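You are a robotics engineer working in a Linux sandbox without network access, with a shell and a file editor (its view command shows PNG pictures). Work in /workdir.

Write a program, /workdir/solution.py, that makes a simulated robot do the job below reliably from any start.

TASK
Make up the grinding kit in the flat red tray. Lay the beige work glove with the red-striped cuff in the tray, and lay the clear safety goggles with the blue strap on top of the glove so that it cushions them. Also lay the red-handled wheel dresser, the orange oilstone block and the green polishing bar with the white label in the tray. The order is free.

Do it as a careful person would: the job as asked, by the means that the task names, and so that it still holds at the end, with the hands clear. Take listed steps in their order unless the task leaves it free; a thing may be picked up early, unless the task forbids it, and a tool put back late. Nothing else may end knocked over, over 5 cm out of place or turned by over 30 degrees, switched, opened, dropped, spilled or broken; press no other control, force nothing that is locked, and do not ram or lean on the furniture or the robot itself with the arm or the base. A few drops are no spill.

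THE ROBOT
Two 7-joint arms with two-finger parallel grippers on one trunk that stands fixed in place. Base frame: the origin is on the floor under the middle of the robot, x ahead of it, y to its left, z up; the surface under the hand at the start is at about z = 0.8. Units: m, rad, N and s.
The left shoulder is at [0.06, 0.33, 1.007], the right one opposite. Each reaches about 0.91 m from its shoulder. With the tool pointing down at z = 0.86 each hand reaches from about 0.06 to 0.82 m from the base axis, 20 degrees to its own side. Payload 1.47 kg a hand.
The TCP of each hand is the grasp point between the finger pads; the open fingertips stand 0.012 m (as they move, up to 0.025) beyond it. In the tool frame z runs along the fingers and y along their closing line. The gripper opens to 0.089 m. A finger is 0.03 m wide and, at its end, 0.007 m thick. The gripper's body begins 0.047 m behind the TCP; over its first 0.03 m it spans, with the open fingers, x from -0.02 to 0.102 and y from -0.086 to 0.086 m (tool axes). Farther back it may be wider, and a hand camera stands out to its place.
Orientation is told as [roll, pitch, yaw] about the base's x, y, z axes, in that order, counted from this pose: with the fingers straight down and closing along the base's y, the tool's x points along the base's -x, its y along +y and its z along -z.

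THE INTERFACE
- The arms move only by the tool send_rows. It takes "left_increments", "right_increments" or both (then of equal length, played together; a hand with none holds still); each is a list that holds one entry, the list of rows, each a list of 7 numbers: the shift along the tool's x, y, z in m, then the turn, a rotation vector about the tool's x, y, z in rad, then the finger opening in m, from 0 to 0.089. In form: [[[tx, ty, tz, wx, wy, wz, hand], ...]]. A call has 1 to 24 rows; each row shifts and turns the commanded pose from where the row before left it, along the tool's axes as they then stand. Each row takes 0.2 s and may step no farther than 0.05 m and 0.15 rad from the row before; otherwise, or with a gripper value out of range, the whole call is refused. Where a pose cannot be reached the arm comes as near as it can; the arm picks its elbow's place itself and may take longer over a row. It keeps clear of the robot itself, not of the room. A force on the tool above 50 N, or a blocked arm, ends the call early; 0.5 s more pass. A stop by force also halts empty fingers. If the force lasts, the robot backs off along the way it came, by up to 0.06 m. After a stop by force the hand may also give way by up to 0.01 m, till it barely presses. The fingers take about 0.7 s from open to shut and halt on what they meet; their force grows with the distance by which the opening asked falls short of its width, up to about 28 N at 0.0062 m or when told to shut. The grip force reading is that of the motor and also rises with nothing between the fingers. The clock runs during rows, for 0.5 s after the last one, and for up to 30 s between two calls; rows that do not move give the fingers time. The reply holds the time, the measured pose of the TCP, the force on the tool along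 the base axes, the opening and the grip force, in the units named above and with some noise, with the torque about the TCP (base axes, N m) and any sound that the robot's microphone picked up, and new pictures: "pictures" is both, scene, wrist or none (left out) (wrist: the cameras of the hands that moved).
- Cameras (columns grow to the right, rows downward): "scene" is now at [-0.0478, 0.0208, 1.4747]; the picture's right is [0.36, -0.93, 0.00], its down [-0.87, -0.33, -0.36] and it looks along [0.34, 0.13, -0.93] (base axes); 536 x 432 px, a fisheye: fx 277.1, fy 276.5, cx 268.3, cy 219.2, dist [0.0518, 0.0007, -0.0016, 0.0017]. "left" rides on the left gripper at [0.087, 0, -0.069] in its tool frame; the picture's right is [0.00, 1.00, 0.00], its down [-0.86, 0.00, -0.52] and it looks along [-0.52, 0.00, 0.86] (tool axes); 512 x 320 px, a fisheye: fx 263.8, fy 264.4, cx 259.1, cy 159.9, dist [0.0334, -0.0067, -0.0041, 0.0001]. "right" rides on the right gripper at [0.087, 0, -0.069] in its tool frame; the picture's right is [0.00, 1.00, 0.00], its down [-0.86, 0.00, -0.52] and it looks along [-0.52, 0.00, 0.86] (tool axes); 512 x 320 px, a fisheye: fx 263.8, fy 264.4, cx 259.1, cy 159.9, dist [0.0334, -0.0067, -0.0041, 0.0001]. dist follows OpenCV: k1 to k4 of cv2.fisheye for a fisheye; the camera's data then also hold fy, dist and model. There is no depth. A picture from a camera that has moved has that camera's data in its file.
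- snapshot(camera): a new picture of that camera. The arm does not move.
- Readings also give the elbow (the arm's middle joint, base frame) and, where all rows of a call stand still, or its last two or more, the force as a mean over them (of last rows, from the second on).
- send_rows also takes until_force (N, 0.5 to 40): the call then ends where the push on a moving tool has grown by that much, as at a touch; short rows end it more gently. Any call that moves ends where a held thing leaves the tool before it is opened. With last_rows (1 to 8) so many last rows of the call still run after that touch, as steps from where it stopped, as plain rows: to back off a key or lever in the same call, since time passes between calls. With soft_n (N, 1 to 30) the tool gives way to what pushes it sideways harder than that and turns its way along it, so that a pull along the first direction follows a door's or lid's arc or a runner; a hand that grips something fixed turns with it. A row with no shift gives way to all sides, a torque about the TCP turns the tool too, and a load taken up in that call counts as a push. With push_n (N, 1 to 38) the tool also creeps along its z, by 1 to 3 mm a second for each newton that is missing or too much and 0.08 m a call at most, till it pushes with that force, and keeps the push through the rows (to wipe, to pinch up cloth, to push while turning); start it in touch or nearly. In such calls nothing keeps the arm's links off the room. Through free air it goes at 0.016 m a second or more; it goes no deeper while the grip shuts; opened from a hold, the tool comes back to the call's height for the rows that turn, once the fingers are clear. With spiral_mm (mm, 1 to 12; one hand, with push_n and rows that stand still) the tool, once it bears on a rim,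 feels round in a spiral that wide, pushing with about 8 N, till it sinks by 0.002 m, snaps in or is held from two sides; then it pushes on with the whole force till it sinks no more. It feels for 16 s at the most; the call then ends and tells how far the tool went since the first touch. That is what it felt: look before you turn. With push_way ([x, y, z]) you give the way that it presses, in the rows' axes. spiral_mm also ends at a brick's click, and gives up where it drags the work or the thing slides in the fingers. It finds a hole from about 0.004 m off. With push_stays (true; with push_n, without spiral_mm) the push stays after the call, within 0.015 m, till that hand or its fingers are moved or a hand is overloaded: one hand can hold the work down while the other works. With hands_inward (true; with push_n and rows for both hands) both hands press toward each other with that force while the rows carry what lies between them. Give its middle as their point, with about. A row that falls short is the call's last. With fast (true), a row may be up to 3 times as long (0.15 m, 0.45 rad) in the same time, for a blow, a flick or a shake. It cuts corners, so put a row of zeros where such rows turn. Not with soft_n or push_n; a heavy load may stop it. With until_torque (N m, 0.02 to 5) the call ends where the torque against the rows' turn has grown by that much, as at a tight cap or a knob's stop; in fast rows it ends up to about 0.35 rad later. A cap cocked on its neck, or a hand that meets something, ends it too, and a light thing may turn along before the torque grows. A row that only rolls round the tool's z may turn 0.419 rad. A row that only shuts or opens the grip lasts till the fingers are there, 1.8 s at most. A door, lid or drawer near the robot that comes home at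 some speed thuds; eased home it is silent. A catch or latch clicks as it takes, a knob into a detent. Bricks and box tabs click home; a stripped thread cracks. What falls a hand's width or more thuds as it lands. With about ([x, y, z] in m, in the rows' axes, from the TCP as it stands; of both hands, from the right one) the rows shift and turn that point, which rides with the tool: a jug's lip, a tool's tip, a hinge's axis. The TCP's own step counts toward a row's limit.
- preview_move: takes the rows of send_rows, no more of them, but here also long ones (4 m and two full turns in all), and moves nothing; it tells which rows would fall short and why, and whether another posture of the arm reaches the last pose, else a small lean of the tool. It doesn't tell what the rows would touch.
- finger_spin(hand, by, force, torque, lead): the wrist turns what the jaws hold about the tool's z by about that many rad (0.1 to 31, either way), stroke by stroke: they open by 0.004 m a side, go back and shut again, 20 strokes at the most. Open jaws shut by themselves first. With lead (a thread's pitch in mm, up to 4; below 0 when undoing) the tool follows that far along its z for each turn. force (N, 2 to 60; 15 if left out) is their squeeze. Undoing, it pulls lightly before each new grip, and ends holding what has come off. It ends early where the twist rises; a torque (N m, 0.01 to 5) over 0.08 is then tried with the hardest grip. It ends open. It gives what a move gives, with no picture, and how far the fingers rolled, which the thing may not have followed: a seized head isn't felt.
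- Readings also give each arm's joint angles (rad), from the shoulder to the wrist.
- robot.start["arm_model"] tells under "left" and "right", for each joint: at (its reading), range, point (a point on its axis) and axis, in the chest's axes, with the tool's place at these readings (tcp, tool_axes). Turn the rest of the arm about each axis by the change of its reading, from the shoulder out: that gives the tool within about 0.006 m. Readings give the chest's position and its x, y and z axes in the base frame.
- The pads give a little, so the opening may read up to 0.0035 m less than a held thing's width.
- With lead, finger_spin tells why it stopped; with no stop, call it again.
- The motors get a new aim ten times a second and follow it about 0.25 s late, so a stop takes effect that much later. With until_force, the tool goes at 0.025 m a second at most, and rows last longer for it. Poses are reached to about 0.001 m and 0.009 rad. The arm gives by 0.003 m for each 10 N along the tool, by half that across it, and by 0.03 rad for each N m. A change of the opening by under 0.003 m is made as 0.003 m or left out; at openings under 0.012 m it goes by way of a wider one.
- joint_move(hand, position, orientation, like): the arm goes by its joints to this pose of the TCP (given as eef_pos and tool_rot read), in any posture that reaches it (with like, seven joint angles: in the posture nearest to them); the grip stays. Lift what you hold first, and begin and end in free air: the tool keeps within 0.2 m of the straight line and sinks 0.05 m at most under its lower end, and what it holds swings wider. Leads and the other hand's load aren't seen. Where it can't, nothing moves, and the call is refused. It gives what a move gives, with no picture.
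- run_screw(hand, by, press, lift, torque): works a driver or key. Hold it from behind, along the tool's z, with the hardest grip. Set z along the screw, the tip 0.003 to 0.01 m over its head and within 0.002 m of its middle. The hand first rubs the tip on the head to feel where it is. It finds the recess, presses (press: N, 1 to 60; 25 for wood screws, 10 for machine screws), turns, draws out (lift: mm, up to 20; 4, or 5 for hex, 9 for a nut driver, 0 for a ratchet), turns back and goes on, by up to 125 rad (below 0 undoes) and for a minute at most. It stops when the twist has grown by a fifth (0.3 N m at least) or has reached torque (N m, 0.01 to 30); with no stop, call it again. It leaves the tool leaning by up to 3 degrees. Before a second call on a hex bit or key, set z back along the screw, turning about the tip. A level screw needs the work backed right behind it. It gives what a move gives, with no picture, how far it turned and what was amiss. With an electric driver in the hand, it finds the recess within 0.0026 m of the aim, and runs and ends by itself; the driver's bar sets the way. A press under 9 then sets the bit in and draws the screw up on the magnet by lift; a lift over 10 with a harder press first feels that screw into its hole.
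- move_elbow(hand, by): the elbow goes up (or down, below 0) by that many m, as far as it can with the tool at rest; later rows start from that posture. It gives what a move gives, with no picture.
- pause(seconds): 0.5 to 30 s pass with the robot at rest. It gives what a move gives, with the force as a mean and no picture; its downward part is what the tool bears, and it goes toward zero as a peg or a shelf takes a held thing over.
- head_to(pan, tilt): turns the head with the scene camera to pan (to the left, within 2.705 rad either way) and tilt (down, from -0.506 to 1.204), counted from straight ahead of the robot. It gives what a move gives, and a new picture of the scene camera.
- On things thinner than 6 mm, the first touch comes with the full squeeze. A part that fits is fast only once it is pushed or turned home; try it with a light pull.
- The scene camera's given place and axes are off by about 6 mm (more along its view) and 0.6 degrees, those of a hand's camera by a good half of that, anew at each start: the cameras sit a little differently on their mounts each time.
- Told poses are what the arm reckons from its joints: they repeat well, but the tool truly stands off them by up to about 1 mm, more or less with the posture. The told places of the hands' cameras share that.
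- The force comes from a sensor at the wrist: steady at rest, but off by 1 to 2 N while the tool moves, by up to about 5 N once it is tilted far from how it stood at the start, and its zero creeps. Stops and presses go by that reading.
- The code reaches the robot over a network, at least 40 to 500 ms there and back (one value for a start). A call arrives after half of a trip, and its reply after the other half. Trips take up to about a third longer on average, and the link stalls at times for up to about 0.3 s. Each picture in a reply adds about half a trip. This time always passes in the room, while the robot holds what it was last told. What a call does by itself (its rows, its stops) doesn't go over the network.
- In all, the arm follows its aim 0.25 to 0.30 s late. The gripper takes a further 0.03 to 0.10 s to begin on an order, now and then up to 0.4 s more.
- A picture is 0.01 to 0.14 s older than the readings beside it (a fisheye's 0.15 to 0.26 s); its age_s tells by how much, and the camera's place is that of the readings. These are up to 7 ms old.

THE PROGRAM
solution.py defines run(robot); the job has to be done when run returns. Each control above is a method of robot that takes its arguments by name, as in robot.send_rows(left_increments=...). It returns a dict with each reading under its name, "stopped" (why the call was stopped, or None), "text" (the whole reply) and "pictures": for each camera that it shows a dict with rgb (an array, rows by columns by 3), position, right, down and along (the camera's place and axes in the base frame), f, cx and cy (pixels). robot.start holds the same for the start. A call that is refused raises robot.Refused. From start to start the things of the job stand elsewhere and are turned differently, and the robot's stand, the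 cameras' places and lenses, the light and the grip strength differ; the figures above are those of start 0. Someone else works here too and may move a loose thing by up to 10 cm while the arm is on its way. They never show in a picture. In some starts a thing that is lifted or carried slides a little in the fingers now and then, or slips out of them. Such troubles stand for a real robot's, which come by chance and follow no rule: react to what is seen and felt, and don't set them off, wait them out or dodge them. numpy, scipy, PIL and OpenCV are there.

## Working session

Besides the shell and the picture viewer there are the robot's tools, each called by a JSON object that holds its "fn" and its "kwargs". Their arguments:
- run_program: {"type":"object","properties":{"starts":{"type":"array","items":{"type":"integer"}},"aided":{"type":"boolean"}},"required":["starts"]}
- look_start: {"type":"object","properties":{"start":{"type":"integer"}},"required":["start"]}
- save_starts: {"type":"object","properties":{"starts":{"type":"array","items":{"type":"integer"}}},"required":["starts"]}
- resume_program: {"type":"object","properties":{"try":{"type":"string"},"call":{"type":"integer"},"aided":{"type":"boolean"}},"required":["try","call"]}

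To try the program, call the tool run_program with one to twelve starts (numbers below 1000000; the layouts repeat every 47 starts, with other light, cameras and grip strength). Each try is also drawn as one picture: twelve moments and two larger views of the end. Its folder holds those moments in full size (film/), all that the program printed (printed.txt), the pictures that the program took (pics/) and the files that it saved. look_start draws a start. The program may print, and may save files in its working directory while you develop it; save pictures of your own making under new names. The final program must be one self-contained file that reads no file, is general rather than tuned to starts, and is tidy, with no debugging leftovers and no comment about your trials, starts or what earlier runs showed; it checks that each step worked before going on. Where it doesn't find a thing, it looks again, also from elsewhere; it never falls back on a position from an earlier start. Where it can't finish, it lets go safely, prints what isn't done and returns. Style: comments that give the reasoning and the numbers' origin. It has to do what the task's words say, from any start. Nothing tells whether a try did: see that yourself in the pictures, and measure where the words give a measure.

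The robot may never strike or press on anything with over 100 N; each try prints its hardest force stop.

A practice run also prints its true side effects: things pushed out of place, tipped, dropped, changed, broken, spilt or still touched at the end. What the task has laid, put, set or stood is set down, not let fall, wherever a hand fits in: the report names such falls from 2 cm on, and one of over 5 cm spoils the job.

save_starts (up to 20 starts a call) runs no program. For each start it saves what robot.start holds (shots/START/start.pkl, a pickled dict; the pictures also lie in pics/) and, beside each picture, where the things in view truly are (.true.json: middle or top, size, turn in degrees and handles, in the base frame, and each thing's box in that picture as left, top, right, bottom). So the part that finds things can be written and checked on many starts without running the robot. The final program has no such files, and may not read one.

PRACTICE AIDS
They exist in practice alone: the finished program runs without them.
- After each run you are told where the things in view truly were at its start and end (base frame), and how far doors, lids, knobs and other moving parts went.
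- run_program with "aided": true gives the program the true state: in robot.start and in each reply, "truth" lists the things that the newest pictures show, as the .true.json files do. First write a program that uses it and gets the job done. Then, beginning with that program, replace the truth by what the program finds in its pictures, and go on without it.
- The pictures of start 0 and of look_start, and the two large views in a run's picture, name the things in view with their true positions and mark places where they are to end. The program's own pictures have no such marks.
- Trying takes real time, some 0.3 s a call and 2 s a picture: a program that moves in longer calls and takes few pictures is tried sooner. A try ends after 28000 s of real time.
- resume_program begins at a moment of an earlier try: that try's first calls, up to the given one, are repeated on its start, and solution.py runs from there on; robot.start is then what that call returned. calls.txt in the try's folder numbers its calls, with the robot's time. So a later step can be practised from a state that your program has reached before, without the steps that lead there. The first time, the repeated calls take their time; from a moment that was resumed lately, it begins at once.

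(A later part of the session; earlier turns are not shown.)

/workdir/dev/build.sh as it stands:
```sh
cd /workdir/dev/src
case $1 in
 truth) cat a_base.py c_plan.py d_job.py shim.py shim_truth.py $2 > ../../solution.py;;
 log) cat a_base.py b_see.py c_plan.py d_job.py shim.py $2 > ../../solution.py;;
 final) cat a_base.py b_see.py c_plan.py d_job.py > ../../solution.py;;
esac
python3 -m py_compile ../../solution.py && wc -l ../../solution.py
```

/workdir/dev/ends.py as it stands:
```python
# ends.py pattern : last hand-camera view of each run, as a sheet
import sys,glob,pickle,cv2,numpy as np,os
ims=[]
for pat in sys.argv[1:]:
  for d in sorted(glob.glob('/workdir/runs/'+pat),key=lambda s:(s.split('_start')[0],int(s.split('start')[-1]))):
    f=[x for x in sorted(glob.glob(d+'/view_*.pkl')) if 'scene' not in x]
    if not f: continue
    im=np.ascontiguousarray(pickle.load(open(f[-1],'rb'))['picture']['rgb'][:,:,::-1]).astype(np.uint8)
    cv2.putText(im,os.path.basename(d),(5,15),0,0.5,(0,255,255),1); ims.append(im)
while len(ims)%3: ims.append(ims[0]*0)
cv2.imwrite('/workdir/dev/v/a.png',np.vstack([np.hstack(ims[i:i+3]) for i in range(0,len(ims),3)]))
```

```bash
cd /workdir && for r in 042_start107 041_start25 042_start117; do grep -E "move_glove|PLAN glove|SEEN glove|ARRANGE" runs/$r/log.txt | cut -c1-330 | head -24; echo; done; cat dev/x21.py dev/x23.py
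```

```text
      SEEN glove 0.490 0.557 -112 z0.800 shown 1.00 match 0.89 doubt 16 moved -1
    PLAN glove [ 0.493  0.545 -1.939  0.8  ] left cost 1.5 open 0.089 pick [-0.   -0.26  2.99] hold [-0.   -0.44  3.19] at [0.119 0.036 0.035] spot [-0.025  0.     0.   ] target 0.651 -0.053 91 (0.9s)
      SEEN glove 0.485 0.556 -112 z0.800 shown 1.00 match 1.01 doubt 4 moved 15
    PLAN glove [ 0.485  0.556 -1.957  0.8  ] left cost 1.5 open 0.089 pick [-0.   -0.26  2.99] hold [-0.   -0.44  3.19] at [0.119 0.036 0.035] spot [-0.025  0.     0.   ] target 0.651 -0.053 91 (0.4s)
 35   81.0 l reach<pinch_glove<move_glove n8   p [0.4582, 0.458, 0.8292] r [-0.26, 0.0, -2.12] F [-0.2, 0.5, 0.1] w 0.0888 q [-2.2, -0.5, 1.9, 2.2, 0.3, 0.9, 0.5] 
 36   84.3 l pinch_glove<move_glove<put   n13 p8 p [0.4469, 0.4646, 0.8344] r [-0.45, 0.0, -2.12] F [-0.5, -1.3, 6.4] w 0.0525 q [-2.2, -0.6, 1.9, 2.1, 0.3, 1.1, 0.6] 
 38   88.5 l haul<move_glove<put          n10  p [0.4418, 0.4659, 0.9778] r [-0.44, -0.0, -2.12] F [-0.4, 0.7, -1.6] w 0.0352 q [-1.9, -0.4, 1.6, 2.0, 0.1, 1.4, 0.6] 
 39   90.5 l haul<carry<move_glove        n6   p [0.4325, 0.3936, 0.9775] r [-0.44, -0.0, -2.11] F [-0.4, 0.8, -1.3] w 0.0352 q [-1.7, -0.5, 1.4, 2.0, 0.1, 1.5, 0.7] 
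 40   93.0 l haul<carry<move_glove        n9   p [0.4658, 0.2853, 0.9798] r [-0.44, -0.0, -2.62] F [-0.6, 0.5, -1.6] w 0.0347 q [-1.5, -0.4, 1.5, 2.0, 0.1, 1.4, 0.5] 
 41   96.3 l haul<carry<move_glove        n13  p [0.5764, 0.1694, 0.9817] r [-0.44, 0.0, 2.49] F [-0.4, -0.2, -1.7] w 0.0301 q [-1.6, -0.4, 1.9, 1.9, -0.1, 1.0, -0.2] 
 42   98.5 l haul<carry<move_glove        n7   p [0.6419, 0.1187, 1.0112] r [-0.44, 0.0, 1.99] F [-0.3, -0.7, -1.6] w 0.0296 q [-1.9, -0.4, 2.1, 1.7, 0.1, 0.9, -0.8] 
 43  101.1 l haul<carry<move_glove        n5   p [0.6886, 0.0842, 1.0116] r [-0.44, -0.0, 1.65] F [-0.1, -0.6, -1.2] w 0.0296 q [-2.1, -0.5, 2.4, 1.5, 0.2, 0.8, -1.2] 
 44  103.9 l haul<move_glove<put          n12 u3.0 p [0.6882, 0.0846, 0.9701] r [-0.44, 0.01, 1.65] F [-0.3, -0.3, -0.3] w 0.0296 q [-2.1, -0.6, 2.4, 1.6, 0.3, 0.7, -1.2] STOP stopped in row 6 (left hand): the force on the tool changed by as much as was asked; the commanded pose now li
 45  109.5 l press_along<move_glove<put   n24 p10 p [0.6101, 0.0657, 0.9178] r [-0.43, 0.01, 1.64] F [-0.2, -0.2, 1.4] w 0.0296 q [-1.8, -0.4, 2.3, 2.0, 0.2, 0.5, -1.1] 
 46  110.7 l lower<move_glove<put         n17 u3.0 p [0.611, 0.0656, 0.9156] r [-0.43, 0.01, 1.64] F [-0.5, -0.4, 0.0] w 0.0296 q [-1.8, -0.4, 2.3, 2.0, 0.2, 0.5, -1.1] STOP stopped in row 3 (left hand): the force on the tool changed by as much as was asked; the commanded pose now li
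 47  112.1 l set_fingers<move_glove<put   n1   p [0.6107, 0.0653, 0.9153] r [-0.44, -0.01, 1.64] F [-0.1, -0.4, 0.1] w 0.0704 q [-1.8, -0.5, 2.3, 1.9, 0.2, 0.5, -1.1] 
 48  114.4 l reach<rise<move_glove        n4   p [0.6107, 0.065, 0.9959] r [-0.44, -0.01, 1.64] F [-0.1, -0.6, 0.0] w 0.0704 q [-1.7, -0.4, 2.1, 1.8, 0.1, 0.7, -1.1] 
      SEEN glove 0.636 -0.053 89 z0.802 shown 1.00 match 1.01 doubt 5 moved 17
    ARRANGE from [-0.025  0.013] -2 ('left', np.float64(0.3), array([0.698, 0.027, 1.6  ])) (7.9s)
    ARRANGE from [ 0.049 -0.05 ] -1 None (9.7s)

      SEEN glove 0.489 0.447 98 z0.800 shown 1.00 match 0.97 doubt 14 moved -1
      SEEN glove 0.502 0.440 97 z0.800 shown 0.89 match 1.02 doubt 10 moved 15
    PLAN glove [0.502 0.44  1.7   0.8  ] left cost 2.4 open 0.089 pick [ 0.    0.26 -0.16] hold [0.   0.44 0.04] at [0.119 0.036 0.035] spot [-0.025  0.02   0.   ] target 0.734 0.020 75 (0.4s)
    PLAN glove [0.5   0.439 1.679 0.8  ] left cost 2.3 open 0.089 pick [ 0.    0.26 -0.16] hold [0.   0.44 0.04] at [0.119 0.036 0.035] spot [-0.025  0.02   0.   ] target 0.734 0.020 75 (0.9s)
 36   80.7 l reach<pinch_glove<move_glove n8   p [0.4772, 0.538, 0.829] r [0.25, -0.0, -1.62] F [0.2, -0.1, 0.0] w 0.0887 q [-1.2, 0.1, 0.7, 2.4, 0.1, 0.4, 0.9] 
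 37   83.9 l pinch_glove<move_glove<put   n13 p8 p [0.4915, 0.5388, 0.8341] r [0.44, 0.0, -1.62] F [-2.8, -0.3, 7.4] w 0.0540 q [-1.4, 0.2, 1.0, 2.5, 0.5, 0.2, 0.6] 
 39   87.9 l haul<move_glove<put          n10  p [0.4935, 0.5387, 0.9757] r [0.44, 0.0, -1.62] F [0.2, -0.1, -1.7] w 0.0312 q [-1.5, -0.3, 0.9, 2.3, 0.7, 0.8, 0.5] 
 40   90.8 l haul<carry<move_glove        n9   p [0.5991, 0.4058, 0.9782] r [0.44, -0.0, -1.68] F [-0.2, 0.1, -1.6] w 0.0296 q [-1.7, -0.2, 1.5, 2.2, 0.5, 0.6, 1.0] 
 41   92.5 l haul<carry<move_glove        n5   p [0.6693, 0.3175, 1.0093] r [0.44, 0.0, -1.71] F [-0.3, 0.4, -1.4] w 0.0296 q [-2.1, -0.4, 1.9, 1.9, 0.6, 0.8, 1.0] 
 42   94.9 l haul<carry<move_glove        n5   p [0.7568, 0.2062, 1.0123] r [0.43, -0.0, -1.76] F [0.4, -0.1, -1.8] w 0.0296 q [-2.3, -0.7, 2.2, 1.4, 0.7, 1.0, 1.2] 
 43   96.3 l haul<carry<move_glove        n4   p [0.8095, 0.1392, 1.011] r [0.44, 0.0, -1.78] F [-0.3, 0.0, -1.9] w 0.0296 q [-2.5, -1.0, 2.2, 0.9, 0.8, 1.1, 1.3] 
 44   99.1 l haul<move_glove<put          n12 u3.0 p [0.8098, 0.1389, 0.965] r [0.44, -0.0, -1.79] F [0.0, 0.1, -1.6] w 0.0296 q [-2.5, -1.0, 2.2, 1.0, 0.8, 1.0, 1.3] STOP stopped in row 6 (left hand): the force on the tool changed by as much as was asked; the commanded pose now li
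 45  104.5 l press_along<move_glove<put   n24 p10 p [0.7283, 0.146, 0.9098] r [0.44, -0.01, -1.79] F [-0.2, 0.9, 1.2] w 0.0296 q [-2.1, -0.8, 2.2, 1.6, 0.9, 0.7, 1.1] 
 46  106.2 l lower<move_glove<put         n15 u3.0 p [0.7298, 0.1446, 0.8898] r [0.44, 0.0, -1.79] F [-0.2, 0.2, 0.7] w 0.0296 q [-2.1, -0.8, 2.2, 1.6, 0.9, 0.7, 1.1] STOP stopped in row 6 (left hand): the force on the tool changed by as much as was asked; the commanded pose now li
 47  108.2 l set_fingers<move_glove<put   n1   p [0.7297, 0.1454, 0.8895] r [0.44, 0.01, -1.78] F [0.4, -0.4, 0.0] w 0.0695 q [-2.1, -0.8, 2.2, 1.6, 0.9, 0.7, 1.1] 
 48  109.7 l reach<rise<move_glove        n4   p [0.7293, 0.1446, 0.9698] r [0.44, 0.01, -1.78] F [0.1, -0.6, -0.1] w 0.0695 q [-2.1, -0.8, 2.1, 1.5, 0.8, 0.9, 1.2] 
      SEEN glove 0.736 0.024 72 z0.802 shown 1.00 match 0.97 doubt 6 moved 7
    ARRANGE from [-0.019  0.019] -3 ('left', np.float64(1.1), array([0.821, 0.076, 1.31 ])) (2.5s)
      SEEN glove 0.820 0.069 75 z0.802 shown 1.00 match 1.02 doubt 5 moved 6
    ARRANGE from [ 0.046 -0.051] -0 None (3.5s)
      SEEN glove 0.796 0.105 52 z0.802 shown 0.26 match 0.91 doubt 24 moved 63

      SEEN glove 0.514 0.389 113 z0.800 shown 1.00 match 0.98 doubt 14 moved -1
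      SEEN glove 0.519 0.403 114 z0.800 shown 1.00 match 0.98 doubt 9 moved 16
    PLAN glove [0.519 0.403 1.997 0.8  ] left cost 3.7 open 0.089 pick [ 0.15 -0.26  2.99] hold [ 0.15 -0.44  3.19] at [0.123 0.036 0.037] spot [-0.025  0.     0.   ] target 0.587 -0.016 173 (0.6s)
    PLAN glove [0.522 0.404 1.991 0.8  ] left cost 3.7 open 0.089 pick [ 0.15 -0.26  2.99] hold [ 0.15 -0.44  3.19] at [0.123 0.036 0.037] spot [-0.025  0.     0.   ] target 0.587 -0.016 173 (0.6s)
 35   81.3 l reach<pinch_glove<move_glove n8   p [0.47, 0.4928, 0.8316] r [-0.26, 0.15, 1.8] F [0.4, -0.1, 0.9] w 0.0888 q [-1.9, 0.4, 1.4, 2.5, -0.4, 0.4, -1.5] 
 36   84.6 l pinch_glove<move_glove<put   n13 p8 p [0.4843, 0.4979, 0.8359] r [-0.46, 0.13, 1.77] F [-1.8, -0.1, 8.2] w 0.0520 q [-1.9, 0.4, 1.4, 2.6, -0.5, 0.1, -1.5] 
 38   88.7 l haul<move_glove<put          n10  p [0.4875, 0.4999, 0.9789] r [-0.44, 0.14, 1.77] F [0.8, -0.3, 0.6] w 0.0024 q [-2.5, 0.6, 2.1, 2.4, -0.5, 0.6, -1.4] STOP stopped in row 10 (left hand): the held thing left the tool; the commanded pose is now the measured one
    PLAN glove [0.487 0.5   0.    0.8  ] left cost 0.6 open 0.089 pick [ 0.15  0.26 -0.16] hold [0.15 0.44 0.04] at [0.116 0.036 0.037] spot [ 0.025 -0.02   3.142] target 0.540 0.009 -6 (1.5s)
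      SEEN glove 0.494 0.397 106 z0.800 shown 0.92 match 0.95 doubt 4 moved 214
    PLAN glove [0.494 0.396 1.846 0.8  ] left cost 3.5 open 0.089 pick [ 0.15 -0.26  2.99] hold [ 0.15 -0.44  3.19] at [0.123 0.036 0.037] spot [-0.025  0.     0.   ] target 0.587 -0.016 173 (0.4s)
 51  116.0 l reach<pinch_glove<move_glove n8   p [0.4552, 0.4928, 0.8312] r [-0.26, 0.14, 1.65] F [0.0, -0.3, 0.6] w 0.0888 q [-2.1, 1.0, 1.6, 2.5, -1.2, 0.8, -1.2] 
 52  119.3 l pinch_glove<move_glove<put   n13 p8 p [0.47, 0.4952, 0.8358] r [-0.45, 0.13, 1.62] F [1.3, -0.1, 7.2] w 0.0524 q [-2.1, 1.0, 1.5, 2.5, -1.4, 0.6, -1.1] 
 54  123.4 l haul<move_glove<put          n10  p [0.4739, 0.4962, 0.9772] r [-0.45, 0.14, 1.62] F [0.8, -0.1, -0.7] w 0.0300 q [-2.2, 1.1, 2.0, 2.4, -1.0, 1.0, -1.2] 
 55  125.9 l haul<carry<move_glove        n9   p [0.4679, 0.3444, 0.9788] r [-0.45, 0.13, 2.09] F [1.6, -0.5, -0.2] w 0.0300 q [-2.2, 0.8, 2.3, 2.6, -1.0, 0.9, -0.3] 
 56  128.4 l haul<carry<move_glove        n8   p [0.4612, 0.1921, 0.9821] r [-0.44, 0.13, 2.55] F [1.1, 0.2, -0.5] w 0.0300 q [-2.1, 0.3, 2.6, 2.3, -0.7, 1.0, 0.4] 
 57  130.9 l haul<carry<move_glove        n9   p [0.4543, 0.0421, 0.9841] r [-0.44, 0.14, 3.02] F [0.8, -0.2, -0.5] w 0.0300 q [-1.9, -0.2, 2.7, 1.8, -0.3, 1.4, 0.8] 
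 58  134.1 l haul<move_glove<put          n9  u3.0 p [0.4544, 0.041, 0.9322] r [-0.44, 0.15, 3.02] F [0.7, 0.0, 0.6] w 0.0300 q [-1.8, -0.3, 2.6, 1.9, -0.3, 1.2, 0.8] STOP stopped in row 7 (left hand): the force on the tool changed by as much as was asked; the commanded pose now li
 59  139.6 l press_along<move_glove<put   n24 p10 p [0.4612, -0.0388, 0.8921] r [-0.44, 0.13, 3.02] F [0.0, 0.1, 0.2] w 0.0300 q [-1.8, -0.5, 2.6, 1.6, -0.2, 1.2, 0.8] 
 60  140.9 l lower<move_glove<put         n11 u3.0 p [0.4607, -0.0388, 0.8849] r [-0.44, 0.14, 3.01] F [0.2, 0.6, -0.5] w 0.0300 q [-1.8, -0.5, 2.6, 1.6, -0.2, 1.2, 0.8] STOP stopped in row 4 (left hand): the force on the tool changed by as much as was asked; the commanded pose now li
 61  142.2 l set_fingers<move_glove<put   n1   p [0.4608, -0.0384, 0.8854] r [-0.44, 0.13, 3.01] F [1.1, -0.1, 0.7] w 0.0692 q [-1.8, -0.6, 2.6, 1.6, -0.2, 1.2, 0.8] 
 62  143.7 l reach<rise<move_glove        n4   p [0.4623, -0.0379, 0.965] r [-0.44, 0.13, 3.01] F [0.8, -0.2, 0.3] w 0.0692 q [-1.8, -0.5, 2.6, 1.5, -0.2, 1.4, 0.8] 
      SEEN glove 0.585 -0.029 165 z0.802 shown 1.00 match 1.00 doubt 5 moved 23
    ARRANGE from [-0.025  0.014] -9 ('left', np.float64(0.0), array([0.62 , 0.031, 3.034])) (3.7s)
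      SEEN glove 0.617 0.027 171 z0.802 shown 1.00 match 0.98 doubt 6 moved 7


# practice only, for resumed runs: what lies well counts as laid; the run ends before the goggles
class _Done(Exception): pass
_put0=Job.put
def _put(self,name):
    if not self.__dict__.get('begun'):
        self.begun=True; self.laid={n for n in ORDER if self.lies_well(n)}; return
    if name=='goggles': raise _Done
    return _put0(self,name)
Job.put=_put
_work0=Job.work
def _work(self):
    try: _work0(self)
    except _Done: pass
Job.work=_work

DROPS=0
```

```bash
cd /workdir && printf 'def run(robot):\n    robot.pause(seconds=1.0)\n' > solution.py
```

```text
(no output)
```

{"fn": "resume_program", "kwargs": {"try": "051_start165", "call": 112, "aided": true}}

```text
start 165: the program ran to its end; ended at 269 s after 1 calls; force stops 0; side effects: work gloves was dropped, not set down; picture: runs/052_start165/film.png
truly, at the start (base frame, m): work gloves middle [0.566, 0.494, 0.813], turned -99.0 degrees; tray top [0.73, -0.05, 0.802], turned -88.0 degrees; safety goggles middle [0.812, 0.406, 0.837], turned 174.0 degrees; wheel dresser middle [0.604, -0.343, 0.812], turned -43.0 degrees; oilstone middle [0.766, -0.352, 0.81], turned -81.0 degrees; polishing bar middle [0.69, 0.243, 0.815], turned -111.0 degrees; red tray middle [0.73, -0.05, 0.812], turned -88.0 degrees
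truly, at the end (base frame, m): work gloves middle [0.678, 0.015, 0.816], turned 88.0 degrees; tray top [0.732, -0.053, 0.802], turned -88.0 degrees; safety goggles middle [0.812, 0.406, 0.837], turned 174.0 degrees; wheel dresser middle [0.604, -0.343, 0.812], turned -43.0 degrees; oilstone middle [0.766, -0.352, 0.81], turned -81.0 degrees; polishing bar middle [0.697, 0.247, 0.815], turned -107.0 degrees; red tray middle [0.732, -0.053, 0.812], turned -88.0 degrees
```

{"fn": "resume_program", "kwargs": {"try": "051_start165", "call": 124, "aided": true}}

```text
start 165: the program ran to its end; ended at 300 s after 1 calls; force stops 0; side effects: work gloves was dropped, not set down; picture: runs/053_start165/film.png
truly, at the start (base frame, m): work gloves middle [0.566, 0.494, 0.813], turned -99.0 degrees; tray top [0.73, -0.05, 0.802], turned -88.0 degrees; safety goggles middle [0.812, 0.406, 0.837], turned 174.0 degrees; wheel dresser middle [0.604, -0.343, 0.812], turned -43.0 degrees; oilstone middle [0.766, -0.352, 0.81], turned -81.0 degrees; polishing bar middle [0.69, 0.243, 0.815], turned -111.0 degrees; red tray middle [0.73, -0.05, 0.812], turned -88.0 degrees
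truly, at the end (base frame, m): work gloves middle [0.722, -0.022, 0.816], turned 91.0 degrees; tray top [0.732, -0.053, 0.802], turned -88.0 degrees; safety goggles middle [0.812, 0.406, 0.837], turned 174.0 degrees; wheel dresser middle [0.604, -0.343, 0.812], turned -43.0 degrees; oilstone middle [0.766, -0.352, 0.81], turned -81.0 degrees; polishing bar middle [0.697, 0.247, 0.815], turned -107.0 degrees; red tray middle [0.732, -0.053, 0.812], turned -88.0 degrees
```

```bash
cd /workdir && bash dev/build.sh log
```

```text
1774 ../../solution.py
```

{"fn": "run_program", "kwargs": {"starts": [141,142,143,144,145,146,147,148,149,150,151,152]}}

```text
start 141: the program ran to its end; ended at 298 s after 138 calls; force stops 0; side effects: none; picture: runs/054_start141/film.png
truly, at the start (base frame, m): work gloves middle [0.363, 0.539, 0.813], turned -88.0 degrees; tray top [0.49, 0.048, 0.802], turned 150.0 degrees; safety goggles middle [0.667, 0.585, 0.837], turned -85.0 degrees; wheel dresser middle [0.37, -0.283, 0.812], turned -146.0 degrees; oilstone middle [0.736, -0.239, 0.81], turned 0.0 degrees; polishing bar middle [0.616, 0.376, 0.815], turned -163.0 degrees; red tray middle [0.49, 0.048, 0.812], turned 150.0 degrees
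truly, at the end (base frame, m): work gloves middle [0.474, 0.119, 0.816], turned -32.0 degrees; tray top [0.49, 0.048, 0.802], turned 150.0 degrees; safety goggles middle [0.474, 0.113, 0.866], turned -120.0 degrees; wheel dresser middle [0.361, 0.018, 0.815], turned -29.0 degrees; oilstone middle [0.618, -0.016, 0.813], turned 60.0 degrees; polishing bar middle [0.518, -0.074, 0.818], turned 150.0 degrees
The kit is made up.

start 142: the program ran to its end; ended at 334 s after 135 calls; force stops 0; side effects: none; picture: runs/054_start142/film.png
truly, at the start (base frame, m): work gloves middle [0.457, 0.437, 0.813], turned 53.0 degrees; tray top [0.676, -0.052, 0.802], turned 10.0 degrees; safety goggles middle [0.768, 0.412, 0.837], turned 74.0 degrees; wheel dresser middle [0.532, -0.34, 0.812], turned 11.0 degrees; oilstone middle [0.772, -0.309, 0.81], turned 173.0 degrees; polishing bar middle [0.685, 0.196, 0.815], turned -26.0 degrees; red tray middle [0.676, -0.052, 0.812], turned 10.0 degrees
truly, at the end (base frame, m): work gloves middle [0.709, -0.002, 0.816], turned -172.0 degrees; tray top [0.676, -0.052, 0.802], turned 10.0 degrees; safety goggles middle [0.715, -0.003, 0.866], turned -83.0 degrees; wheel dresser middle [0.588, -0.16, 0.815], turned 10.0 degrees; oilstone middle [0.737, -0.136, 0.813], turned -170.0 degrees; polishing bar middle [0.523, -0.014, 0.818], turned -81.0 degrees
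The kit is made up.

start 143: the program ran to its end; ended at 285 s after 146 calls; force stops 0; side effects: none; picture: runs/054_start143/film.png
truly, at the start (base frame, m): work gloves middle [0.503, 0.3, 0.813], turned 50.0 degrees; tray top [0.623, -0.16, 0.802], turned -90.0 degrees; safety goggles middle [0.797, 0.354, 0.837], turned -8.0 degrees; wheel dresser middle [0.425, -0.455, 0.812], turned 175.0 degrees; oilstone middle [0.842, -0.445, 0.81], turned 103.0 degrees; polishing bar middle [0.725, 0.148, 0.815], turned 84.0 degrees; red tray middle [0.623, -0.16, 0.812], turned -90.0 degrees
truly, at the end (base frame, m): work gloves middle [0.665, -0.109, 0.816], turned 88.0 degrees; tray top [0.623, -0.16, 0.802], turned -90.0 degrees; safety goggles middle [0.678, -0.113, 0.866], turned -33.0 degrees; wheel dresser middle [0.668, -0.304, 0.815], turned -180.0 degrees; oilstone middle [0.531, -0.271, 0.813], turned 87.0 degrees; polishing bar middle [0.529, -0.041, 0.818], turned 90.0 degrees
The kit is made up.

start 144: the program ran to its end; ended at 303 s after 136 calls; force stops 0; side effects: none; picture: runs/054_start144/film.png
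truly, at the start (base frame, m): work gloves middle [0.417, 0.233, 0.813], turned 174.0 degrees; tray top [0.568, -0.107, 0.802], turned -1.0 degrees; safety goggles middle [0.477, 0.438, 0.837], turned 23.0 degrees; wheel dresser middle [0.362, -0.338, 0.812], turned -168.0 degrees; oilstone middle [0.814, -0.398, 0.81], turned 107.0 degrees; polishing bar middle [0.721, 0.214, 0.815], turned 168.0 degrees; red tray middle [0.568, -0.107, 0.812], turned -1.0 degrees
truly, at the end (base frame, m): work gloves middle [0.514, -0.063, 0.816], turned 178.0 degrees; tray top [0.568, -0.107, 0.802], turned -1.0 degrees; safety goggles middle [0.519, -0.057, 0.866], turned -90.0 degrees; wheel dresser middle [0.663, -0.197, 0.815], turned 180.0 degrees; oilstone middle [0.714, -0.067, 0.813], turned -91.0 degrees; polishing bar middle [0.472, -0.194, 0.818], turned 179.0 degrees
The kit is made up.

start 145: the program ran to its end; ended at 333 s after 156 calls; force stops 0; side effects: none; picture: runs/054_start145/film.png
truly, at the start (base frame, m): work gloves middle [0.46, 0.264, 0.813], turned 18.0 degrees; tray top [0.541, -0.133, 0.802], turned -76.0 degrees; safety goggles middle [0.771, 0.514, 0.837], turned 81.0 degrees; wheel dresser middle [0.434, -0.471, 0.812], turned -4.0 degrees; oilstone middle [0.841, -0.443, 0.81], turned -103.0 degrees; polishing bar middle [0.766, 0.297, 0.815], turned -61.0 degrees; red tray middle [0.541, -0.133, 0.812], turned -76.0 degrees
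truly, at the end (base frame, m): work gloves middle [0.484, -0.093, 0.816], turned 101.0 degrees; tray top [0.54, -0.133, 0.802], turned -76.0 degrees; safety goggles middle [0.489, -0.097, 0.866], turned 8.0 degrees; wheel dresser middle [0.534, -0.285, 0.815], turned 14.0 degrees; oilstone middle [0.65, -0.214, 0.813], turned -71.0 degrees; polishing bar middle [0.615, -0.068, 0.818], turned -76.0 degrees
Setback: the bar slipped out of the fingers
The kit is made up.

start 146: the program ran to its end; ended at 315 s after 139 calls; force stops 0; side effects: none; picture: runs/054_start146/film.png
truly, at the start (base frame, m): work gloves middle [0.463, 0.413, 0.813], turned -74.0 degrees; tray top [0.688, -0.1, 0.802], turned -88.0 degrees; safety goggles middle [0.814, 0.489, 0.837], turned -146.0 degrees; wheel dresser middle [0.634, -0.362, 0.812], turned 13.0 degrees; oilstone middle [0.758, -0.37, 0.81], turned 90.0 degrees; polishing bar middle [0.764, 0.196, 0.815], turned 115.0 degrees; red tray middle [0.688, -0.1, 0.812], turned -88.0 degrees
truly, at the end (base frame, m): work gloves middle [0.727, -0.043, 0.816], turned 91.0 degrees; tray top [0.688, -0.1, 0.802], turned -88.0 degrees; safety goggles middle [0.739, -0.052, 0.866], turned -175.0 degrees; wheel dresser middle [0.743, -0.245, 0.815], turned 1.0 degrees; oilstone middle [0.601, -0.222, 0.813], turned 92.0 degrees; polishing bar middle [0.596, -0.027, 0.818], turned 92.0 degrees
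The kit is made up.

start 147: the program ran to its end; ended at 301 s after 139 calls; force stops 0; side effects: none; picture: runs/054_start147/film.png
truly, at the start (base frame, m): work gloves middle [0.43, 0.329, 0.813], turned 76.0 degrees; tray top [0.516, -0.146, 0.802], turned 2.0 degrees; safety goggles middle [0.803, 0.307, 0.837], turned 50.0 degrees; wheel dresser middle [0.568, -0.406, 0.812], turned 148.0 degrees; oilstone middle [0.83, -0.21, 0.81], turned -109.0 degrees; polishing bar middle [0.812, 0.076, 0.815], turned 117.0 degrees; red tray middle [0.516, -0.146, 0.812], turned 2.0 degrees
truly, at the end (base frame, m): work gloves middle [0.472, -0.09, 0.816], turned 1.0 degrees; tray top [0.516, -0.146, 0.802], turned 2.0 degrees; safety goggles middle [0.466, -0.104, 0.866], turned -89.0 degrees; wheel dresser middle [0.623, -0.223, 0.815], turned -178.0 degrees; oilstone middle [0.659, -0.084, 0.813], turned -87.0 degrees; polishing bar middle [0.461, -0.238, 0.818], turned -179.0 degrees
The kit is made up.

start 148: the program ran to its end; ended at 373 s after 160 calls; force stops 0; side effects: none; picture: runs/054_start148/film.png
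truly, at the start (base frame, m): work gloves middle [0.513, 0.222, 0.813], turned -16.0 degrees; tray top [0.622, -0.083, 0.802], turned -176.0 degrees; safety goggles middle [0.711, 0.463, 0.837], turned -42.0 degrees; wheel dresser middle [0.644, -0.412, 0.812], turned 27.0 degrees; oilstone middle [0.805, -0.403, 0.81], turned -117.0 degrees; polishing bar middle [0.878, 0.152, 0.815], turned -132.0 degrees; red tray middle [0.622, -0.083, 0.812], turned -176.0 degrees
truly, at the end (base frame, m): work gloves middle [0.66, -0.04, 0.816], turned -179.0 degrees; tray top [0.622, -0.083, 0.802], turned -176.0 degrees; safety goggles middle [0.668, -0.033, 0.866], turned -88.0 degrees; wheel dresser middle [0.691, -0.172, 0.815], turned 4.0 degrees; oilstone middle [0.473, -0.031, 0.813], turned -85.0 degrees; polishing bar middle [0.509, -0.175, 0.818], turned -175.0 degrees
Setback: the glove slipped out of the fingers
The kit is made up.

start 149: the program ran to its end; ended at 314 s after 135 calls; force stops 0; side effects: none; picture: runs/054_start149/film.png
truly, at the start (base frame, m): work gloves middle [0.475, 0.135, 0.813], turned 156.0 degrees; tray top [0.562, -0.214, 0.802], turned 89.0 degrees; safety goggles middle [0.679, 0.436, 0.837], turned 81.0 degrees; wheel dresser middle [0.325, -0.349, 0.812], turned 99.0 degrees; oilstone middle [0.823, -0.297, 0.81], turned -100.0 degrees; polishing bar middle [0.771, 0.048, 0.815], turned -104.0 degrees; red tray middle [0.562, -0.214, 0.812], turned 89.0 degrees
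truly, at the end (base frame, m): work gloves middle [0.509, -0.156, 0.816], turned 88.0 degrees; tray top [0.562, -0.214, 0.802], turned 89.0 degrees; safety goggles middle [0.52, -0.162, 0.866], turned -4.0 degrees; wheel dresser middle [0.538, -0.357, 0.815], turned 180.0 degrees; oilstone middle [0.651, -0.249, 0.813], turned -89.0 degrees; polishing bar middle [0.652, -0.106, 0.818], turned -90.0 degrees
The kit is made up.

start 150: the program ran to its end; ended at 420 s after 192 calls; force stops 0; side effects: none; picture: runs/054_start150/film.png
truly, at the start (base frame, m): work gloves middle [0.531, 0.381, 0.813], turned 3.0 degrees; tray top [0.766, -0.077, 0.802], turned 9.0 degrees; safety goggles middle [0.777, 0.593, 0.837], turned -179.0 degrees; wheel dresser middle [0.461, -0.331, 0.812], turned 157.0 degrees; oilstone middle [0.766, -0.355, 0.81], turned -47.0 degrees; polishing bar middle [0.744, 0.265, 0.815], turned -98.0 degrees; red tray middle [0.766, -0.077, 0.812], turned 9.0 degrees
truly, at the end (base frame, m): work gloves middle [0.797, -0.035, 0.816], turned -175.0 degrees; tray top [0.766, -0.077, 0.802], turned 9.0 degrees; safety goggles middle [0.797, -0.048, 0.866], turned -177.0 degrees; wheel dresser middle [0.743, -0.172, 0.815], turned -172.0 degrees; oilstone middle [0.622, -0.172, 0.813], turned -82.0 degrees; polishing bar middle [0.617, -0.035, 0.818], turned -82.0 degrees
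Setback: the glove slipped out of the fingers
Setback: the stone slipped out of the fingers
Setback: the goggles slipped out of the fingers
The kit is made up.

start 151: the program ran to its end; ended at 299 s after 139 calls; force stops 0; side effects: none; picture: runs/054_start151/film.png
truly, at the start (base frame, m): work gloves middle [0.539, 0.402, 0.813], turned 94.0 degrees; tray top [0.612, -0.069, 0.802], turned 176.0 degrees; safety goggles middle [0.818, 0.453, 0.837], turned -119.0 degrees; wheel dresser middle [0.604, -0.298, 0.812], turned 170.0 degrees; oilstone middle [0.81, -0.323, 0.81], turned 170.0 degrees; polishing bar middle [0.715, 0.236, 0.815], turned -110.0 degrees; red tray middle [0.612, -0.069, 0.812], turned 176.0 degrees
truly, at the end (base frame, m): work gloves middle [0.551, -0.118, 0.816], turned 175.0 degrees; tray top [0.612, -0.069, 0.802], turned 176.0 degrees; safety goggles middle [0.564, -0.114, 0.866], turned -107.0 degrees; wheel dresser middle [0.67, 0.016, 0.815], turned 176.0 degrees; oilstone middle [0.75, -0.142, 0.813], turned -94.0 degrees; polishing bar middle [0.499, 0.027, 0.818], turned 176.0 degrees
The kit is made up.

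start 152: the program ran to its end; ended at 272 s after 136 calls; force stops 0; side effects: none; picture: runs/054_start152/film.png
truly, at the start (base frame, m): work gloves middle [0.436, 0.367, 0.813], turned -104.0 degrees; tray top [0.742, -0.03, 0.802], turned 179.0 degrees; safety goggles middle [0.672, 0.591, 0.837], turned 69.0 degrees; wheel dresser middle [0.452, -0.169, 0.812], turned 113.0 degrees; oilstone middle [0.625, -0.337, 0.81], turned -1.0 degrees; polishing bar middle [0.642, 0.237, 0.815], turned 41.0 degrees; red tray middle [0.742, -0.03, 0.812], turned 179.0 degrees
truly, at the end (base frame, m): work gloves middle [0.786, 0.009, 0.816], turned 177.0 degrees; tray top [0.742, -0.03, 0.802], turned 179.0 degrees; safety goggles middle [0.771, 0.012, 0.866], turned -79.0 degrees; wheel dresser middle [0.774, -0.12, 0.815], turned 179.0 degrees; oilstone middle [0.598, 0.026, 0.813], turned 88.0 degrees; polishing bar middle [0.618, -0.114, 0.818], turned -2.0 degrees
The kit is made up.
```

```bash
cd /workdir && python3 dev/ends.py '054_*'
```

```text
(no output)
```

View /workdir/dev/v/a.png

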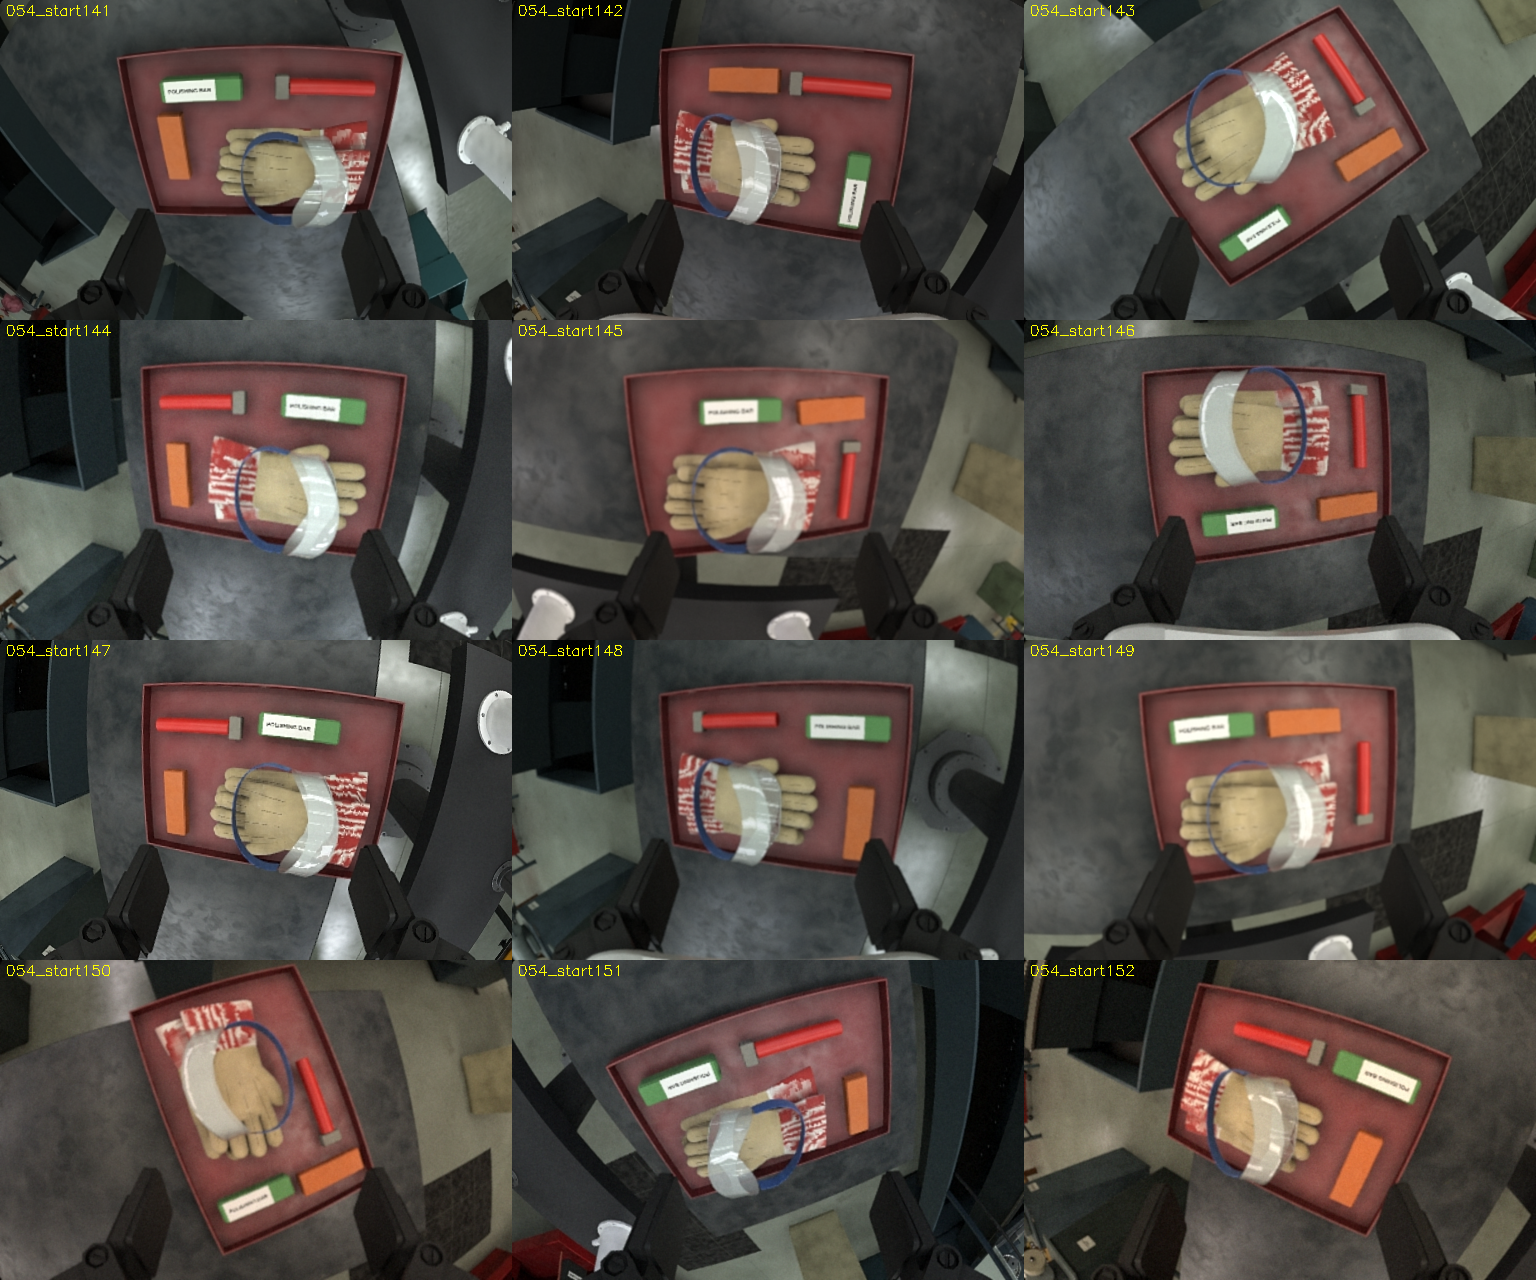

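```bash
cd /workdir && cp -r dev/src dev/src_v5 && bash dev/build.sh final && awk 'length>100' solution.py; grep -nE "print\(|open\(|pickle|truth|trial|debug|TODO|\bstarts\b|earlier run" solution.py; python3 -m pyflakes solution.py 2>&1 | head; python3 - <<'E'
import ast,collections,re
src=open('/workdir/solution.py').read(); t=ast.parse(src)
names=[n.name for n in ast.walk(t) if isinstance(n,(ast.FunctionDef,ast.ClassDef))]
for n in t.body:
    if isinstance(n,ast.Assign):
        for x in ast.walk(n.targets[0]):
            if isinstance(x,ast.Name): names.append(x.id)
print('used once only:',[n for n in names if len(re.findall(r'\b'+n+r'\b',src))<2])
E
```

```text
1694 ../../solution.py
1663:            print(f'Setback: {setback}')
1694:    print('Not done: ' + ', '.join(undone) if undone else 'The kit is made up.')
python3.13: No module named pyflakes
used once only: ['run']
```

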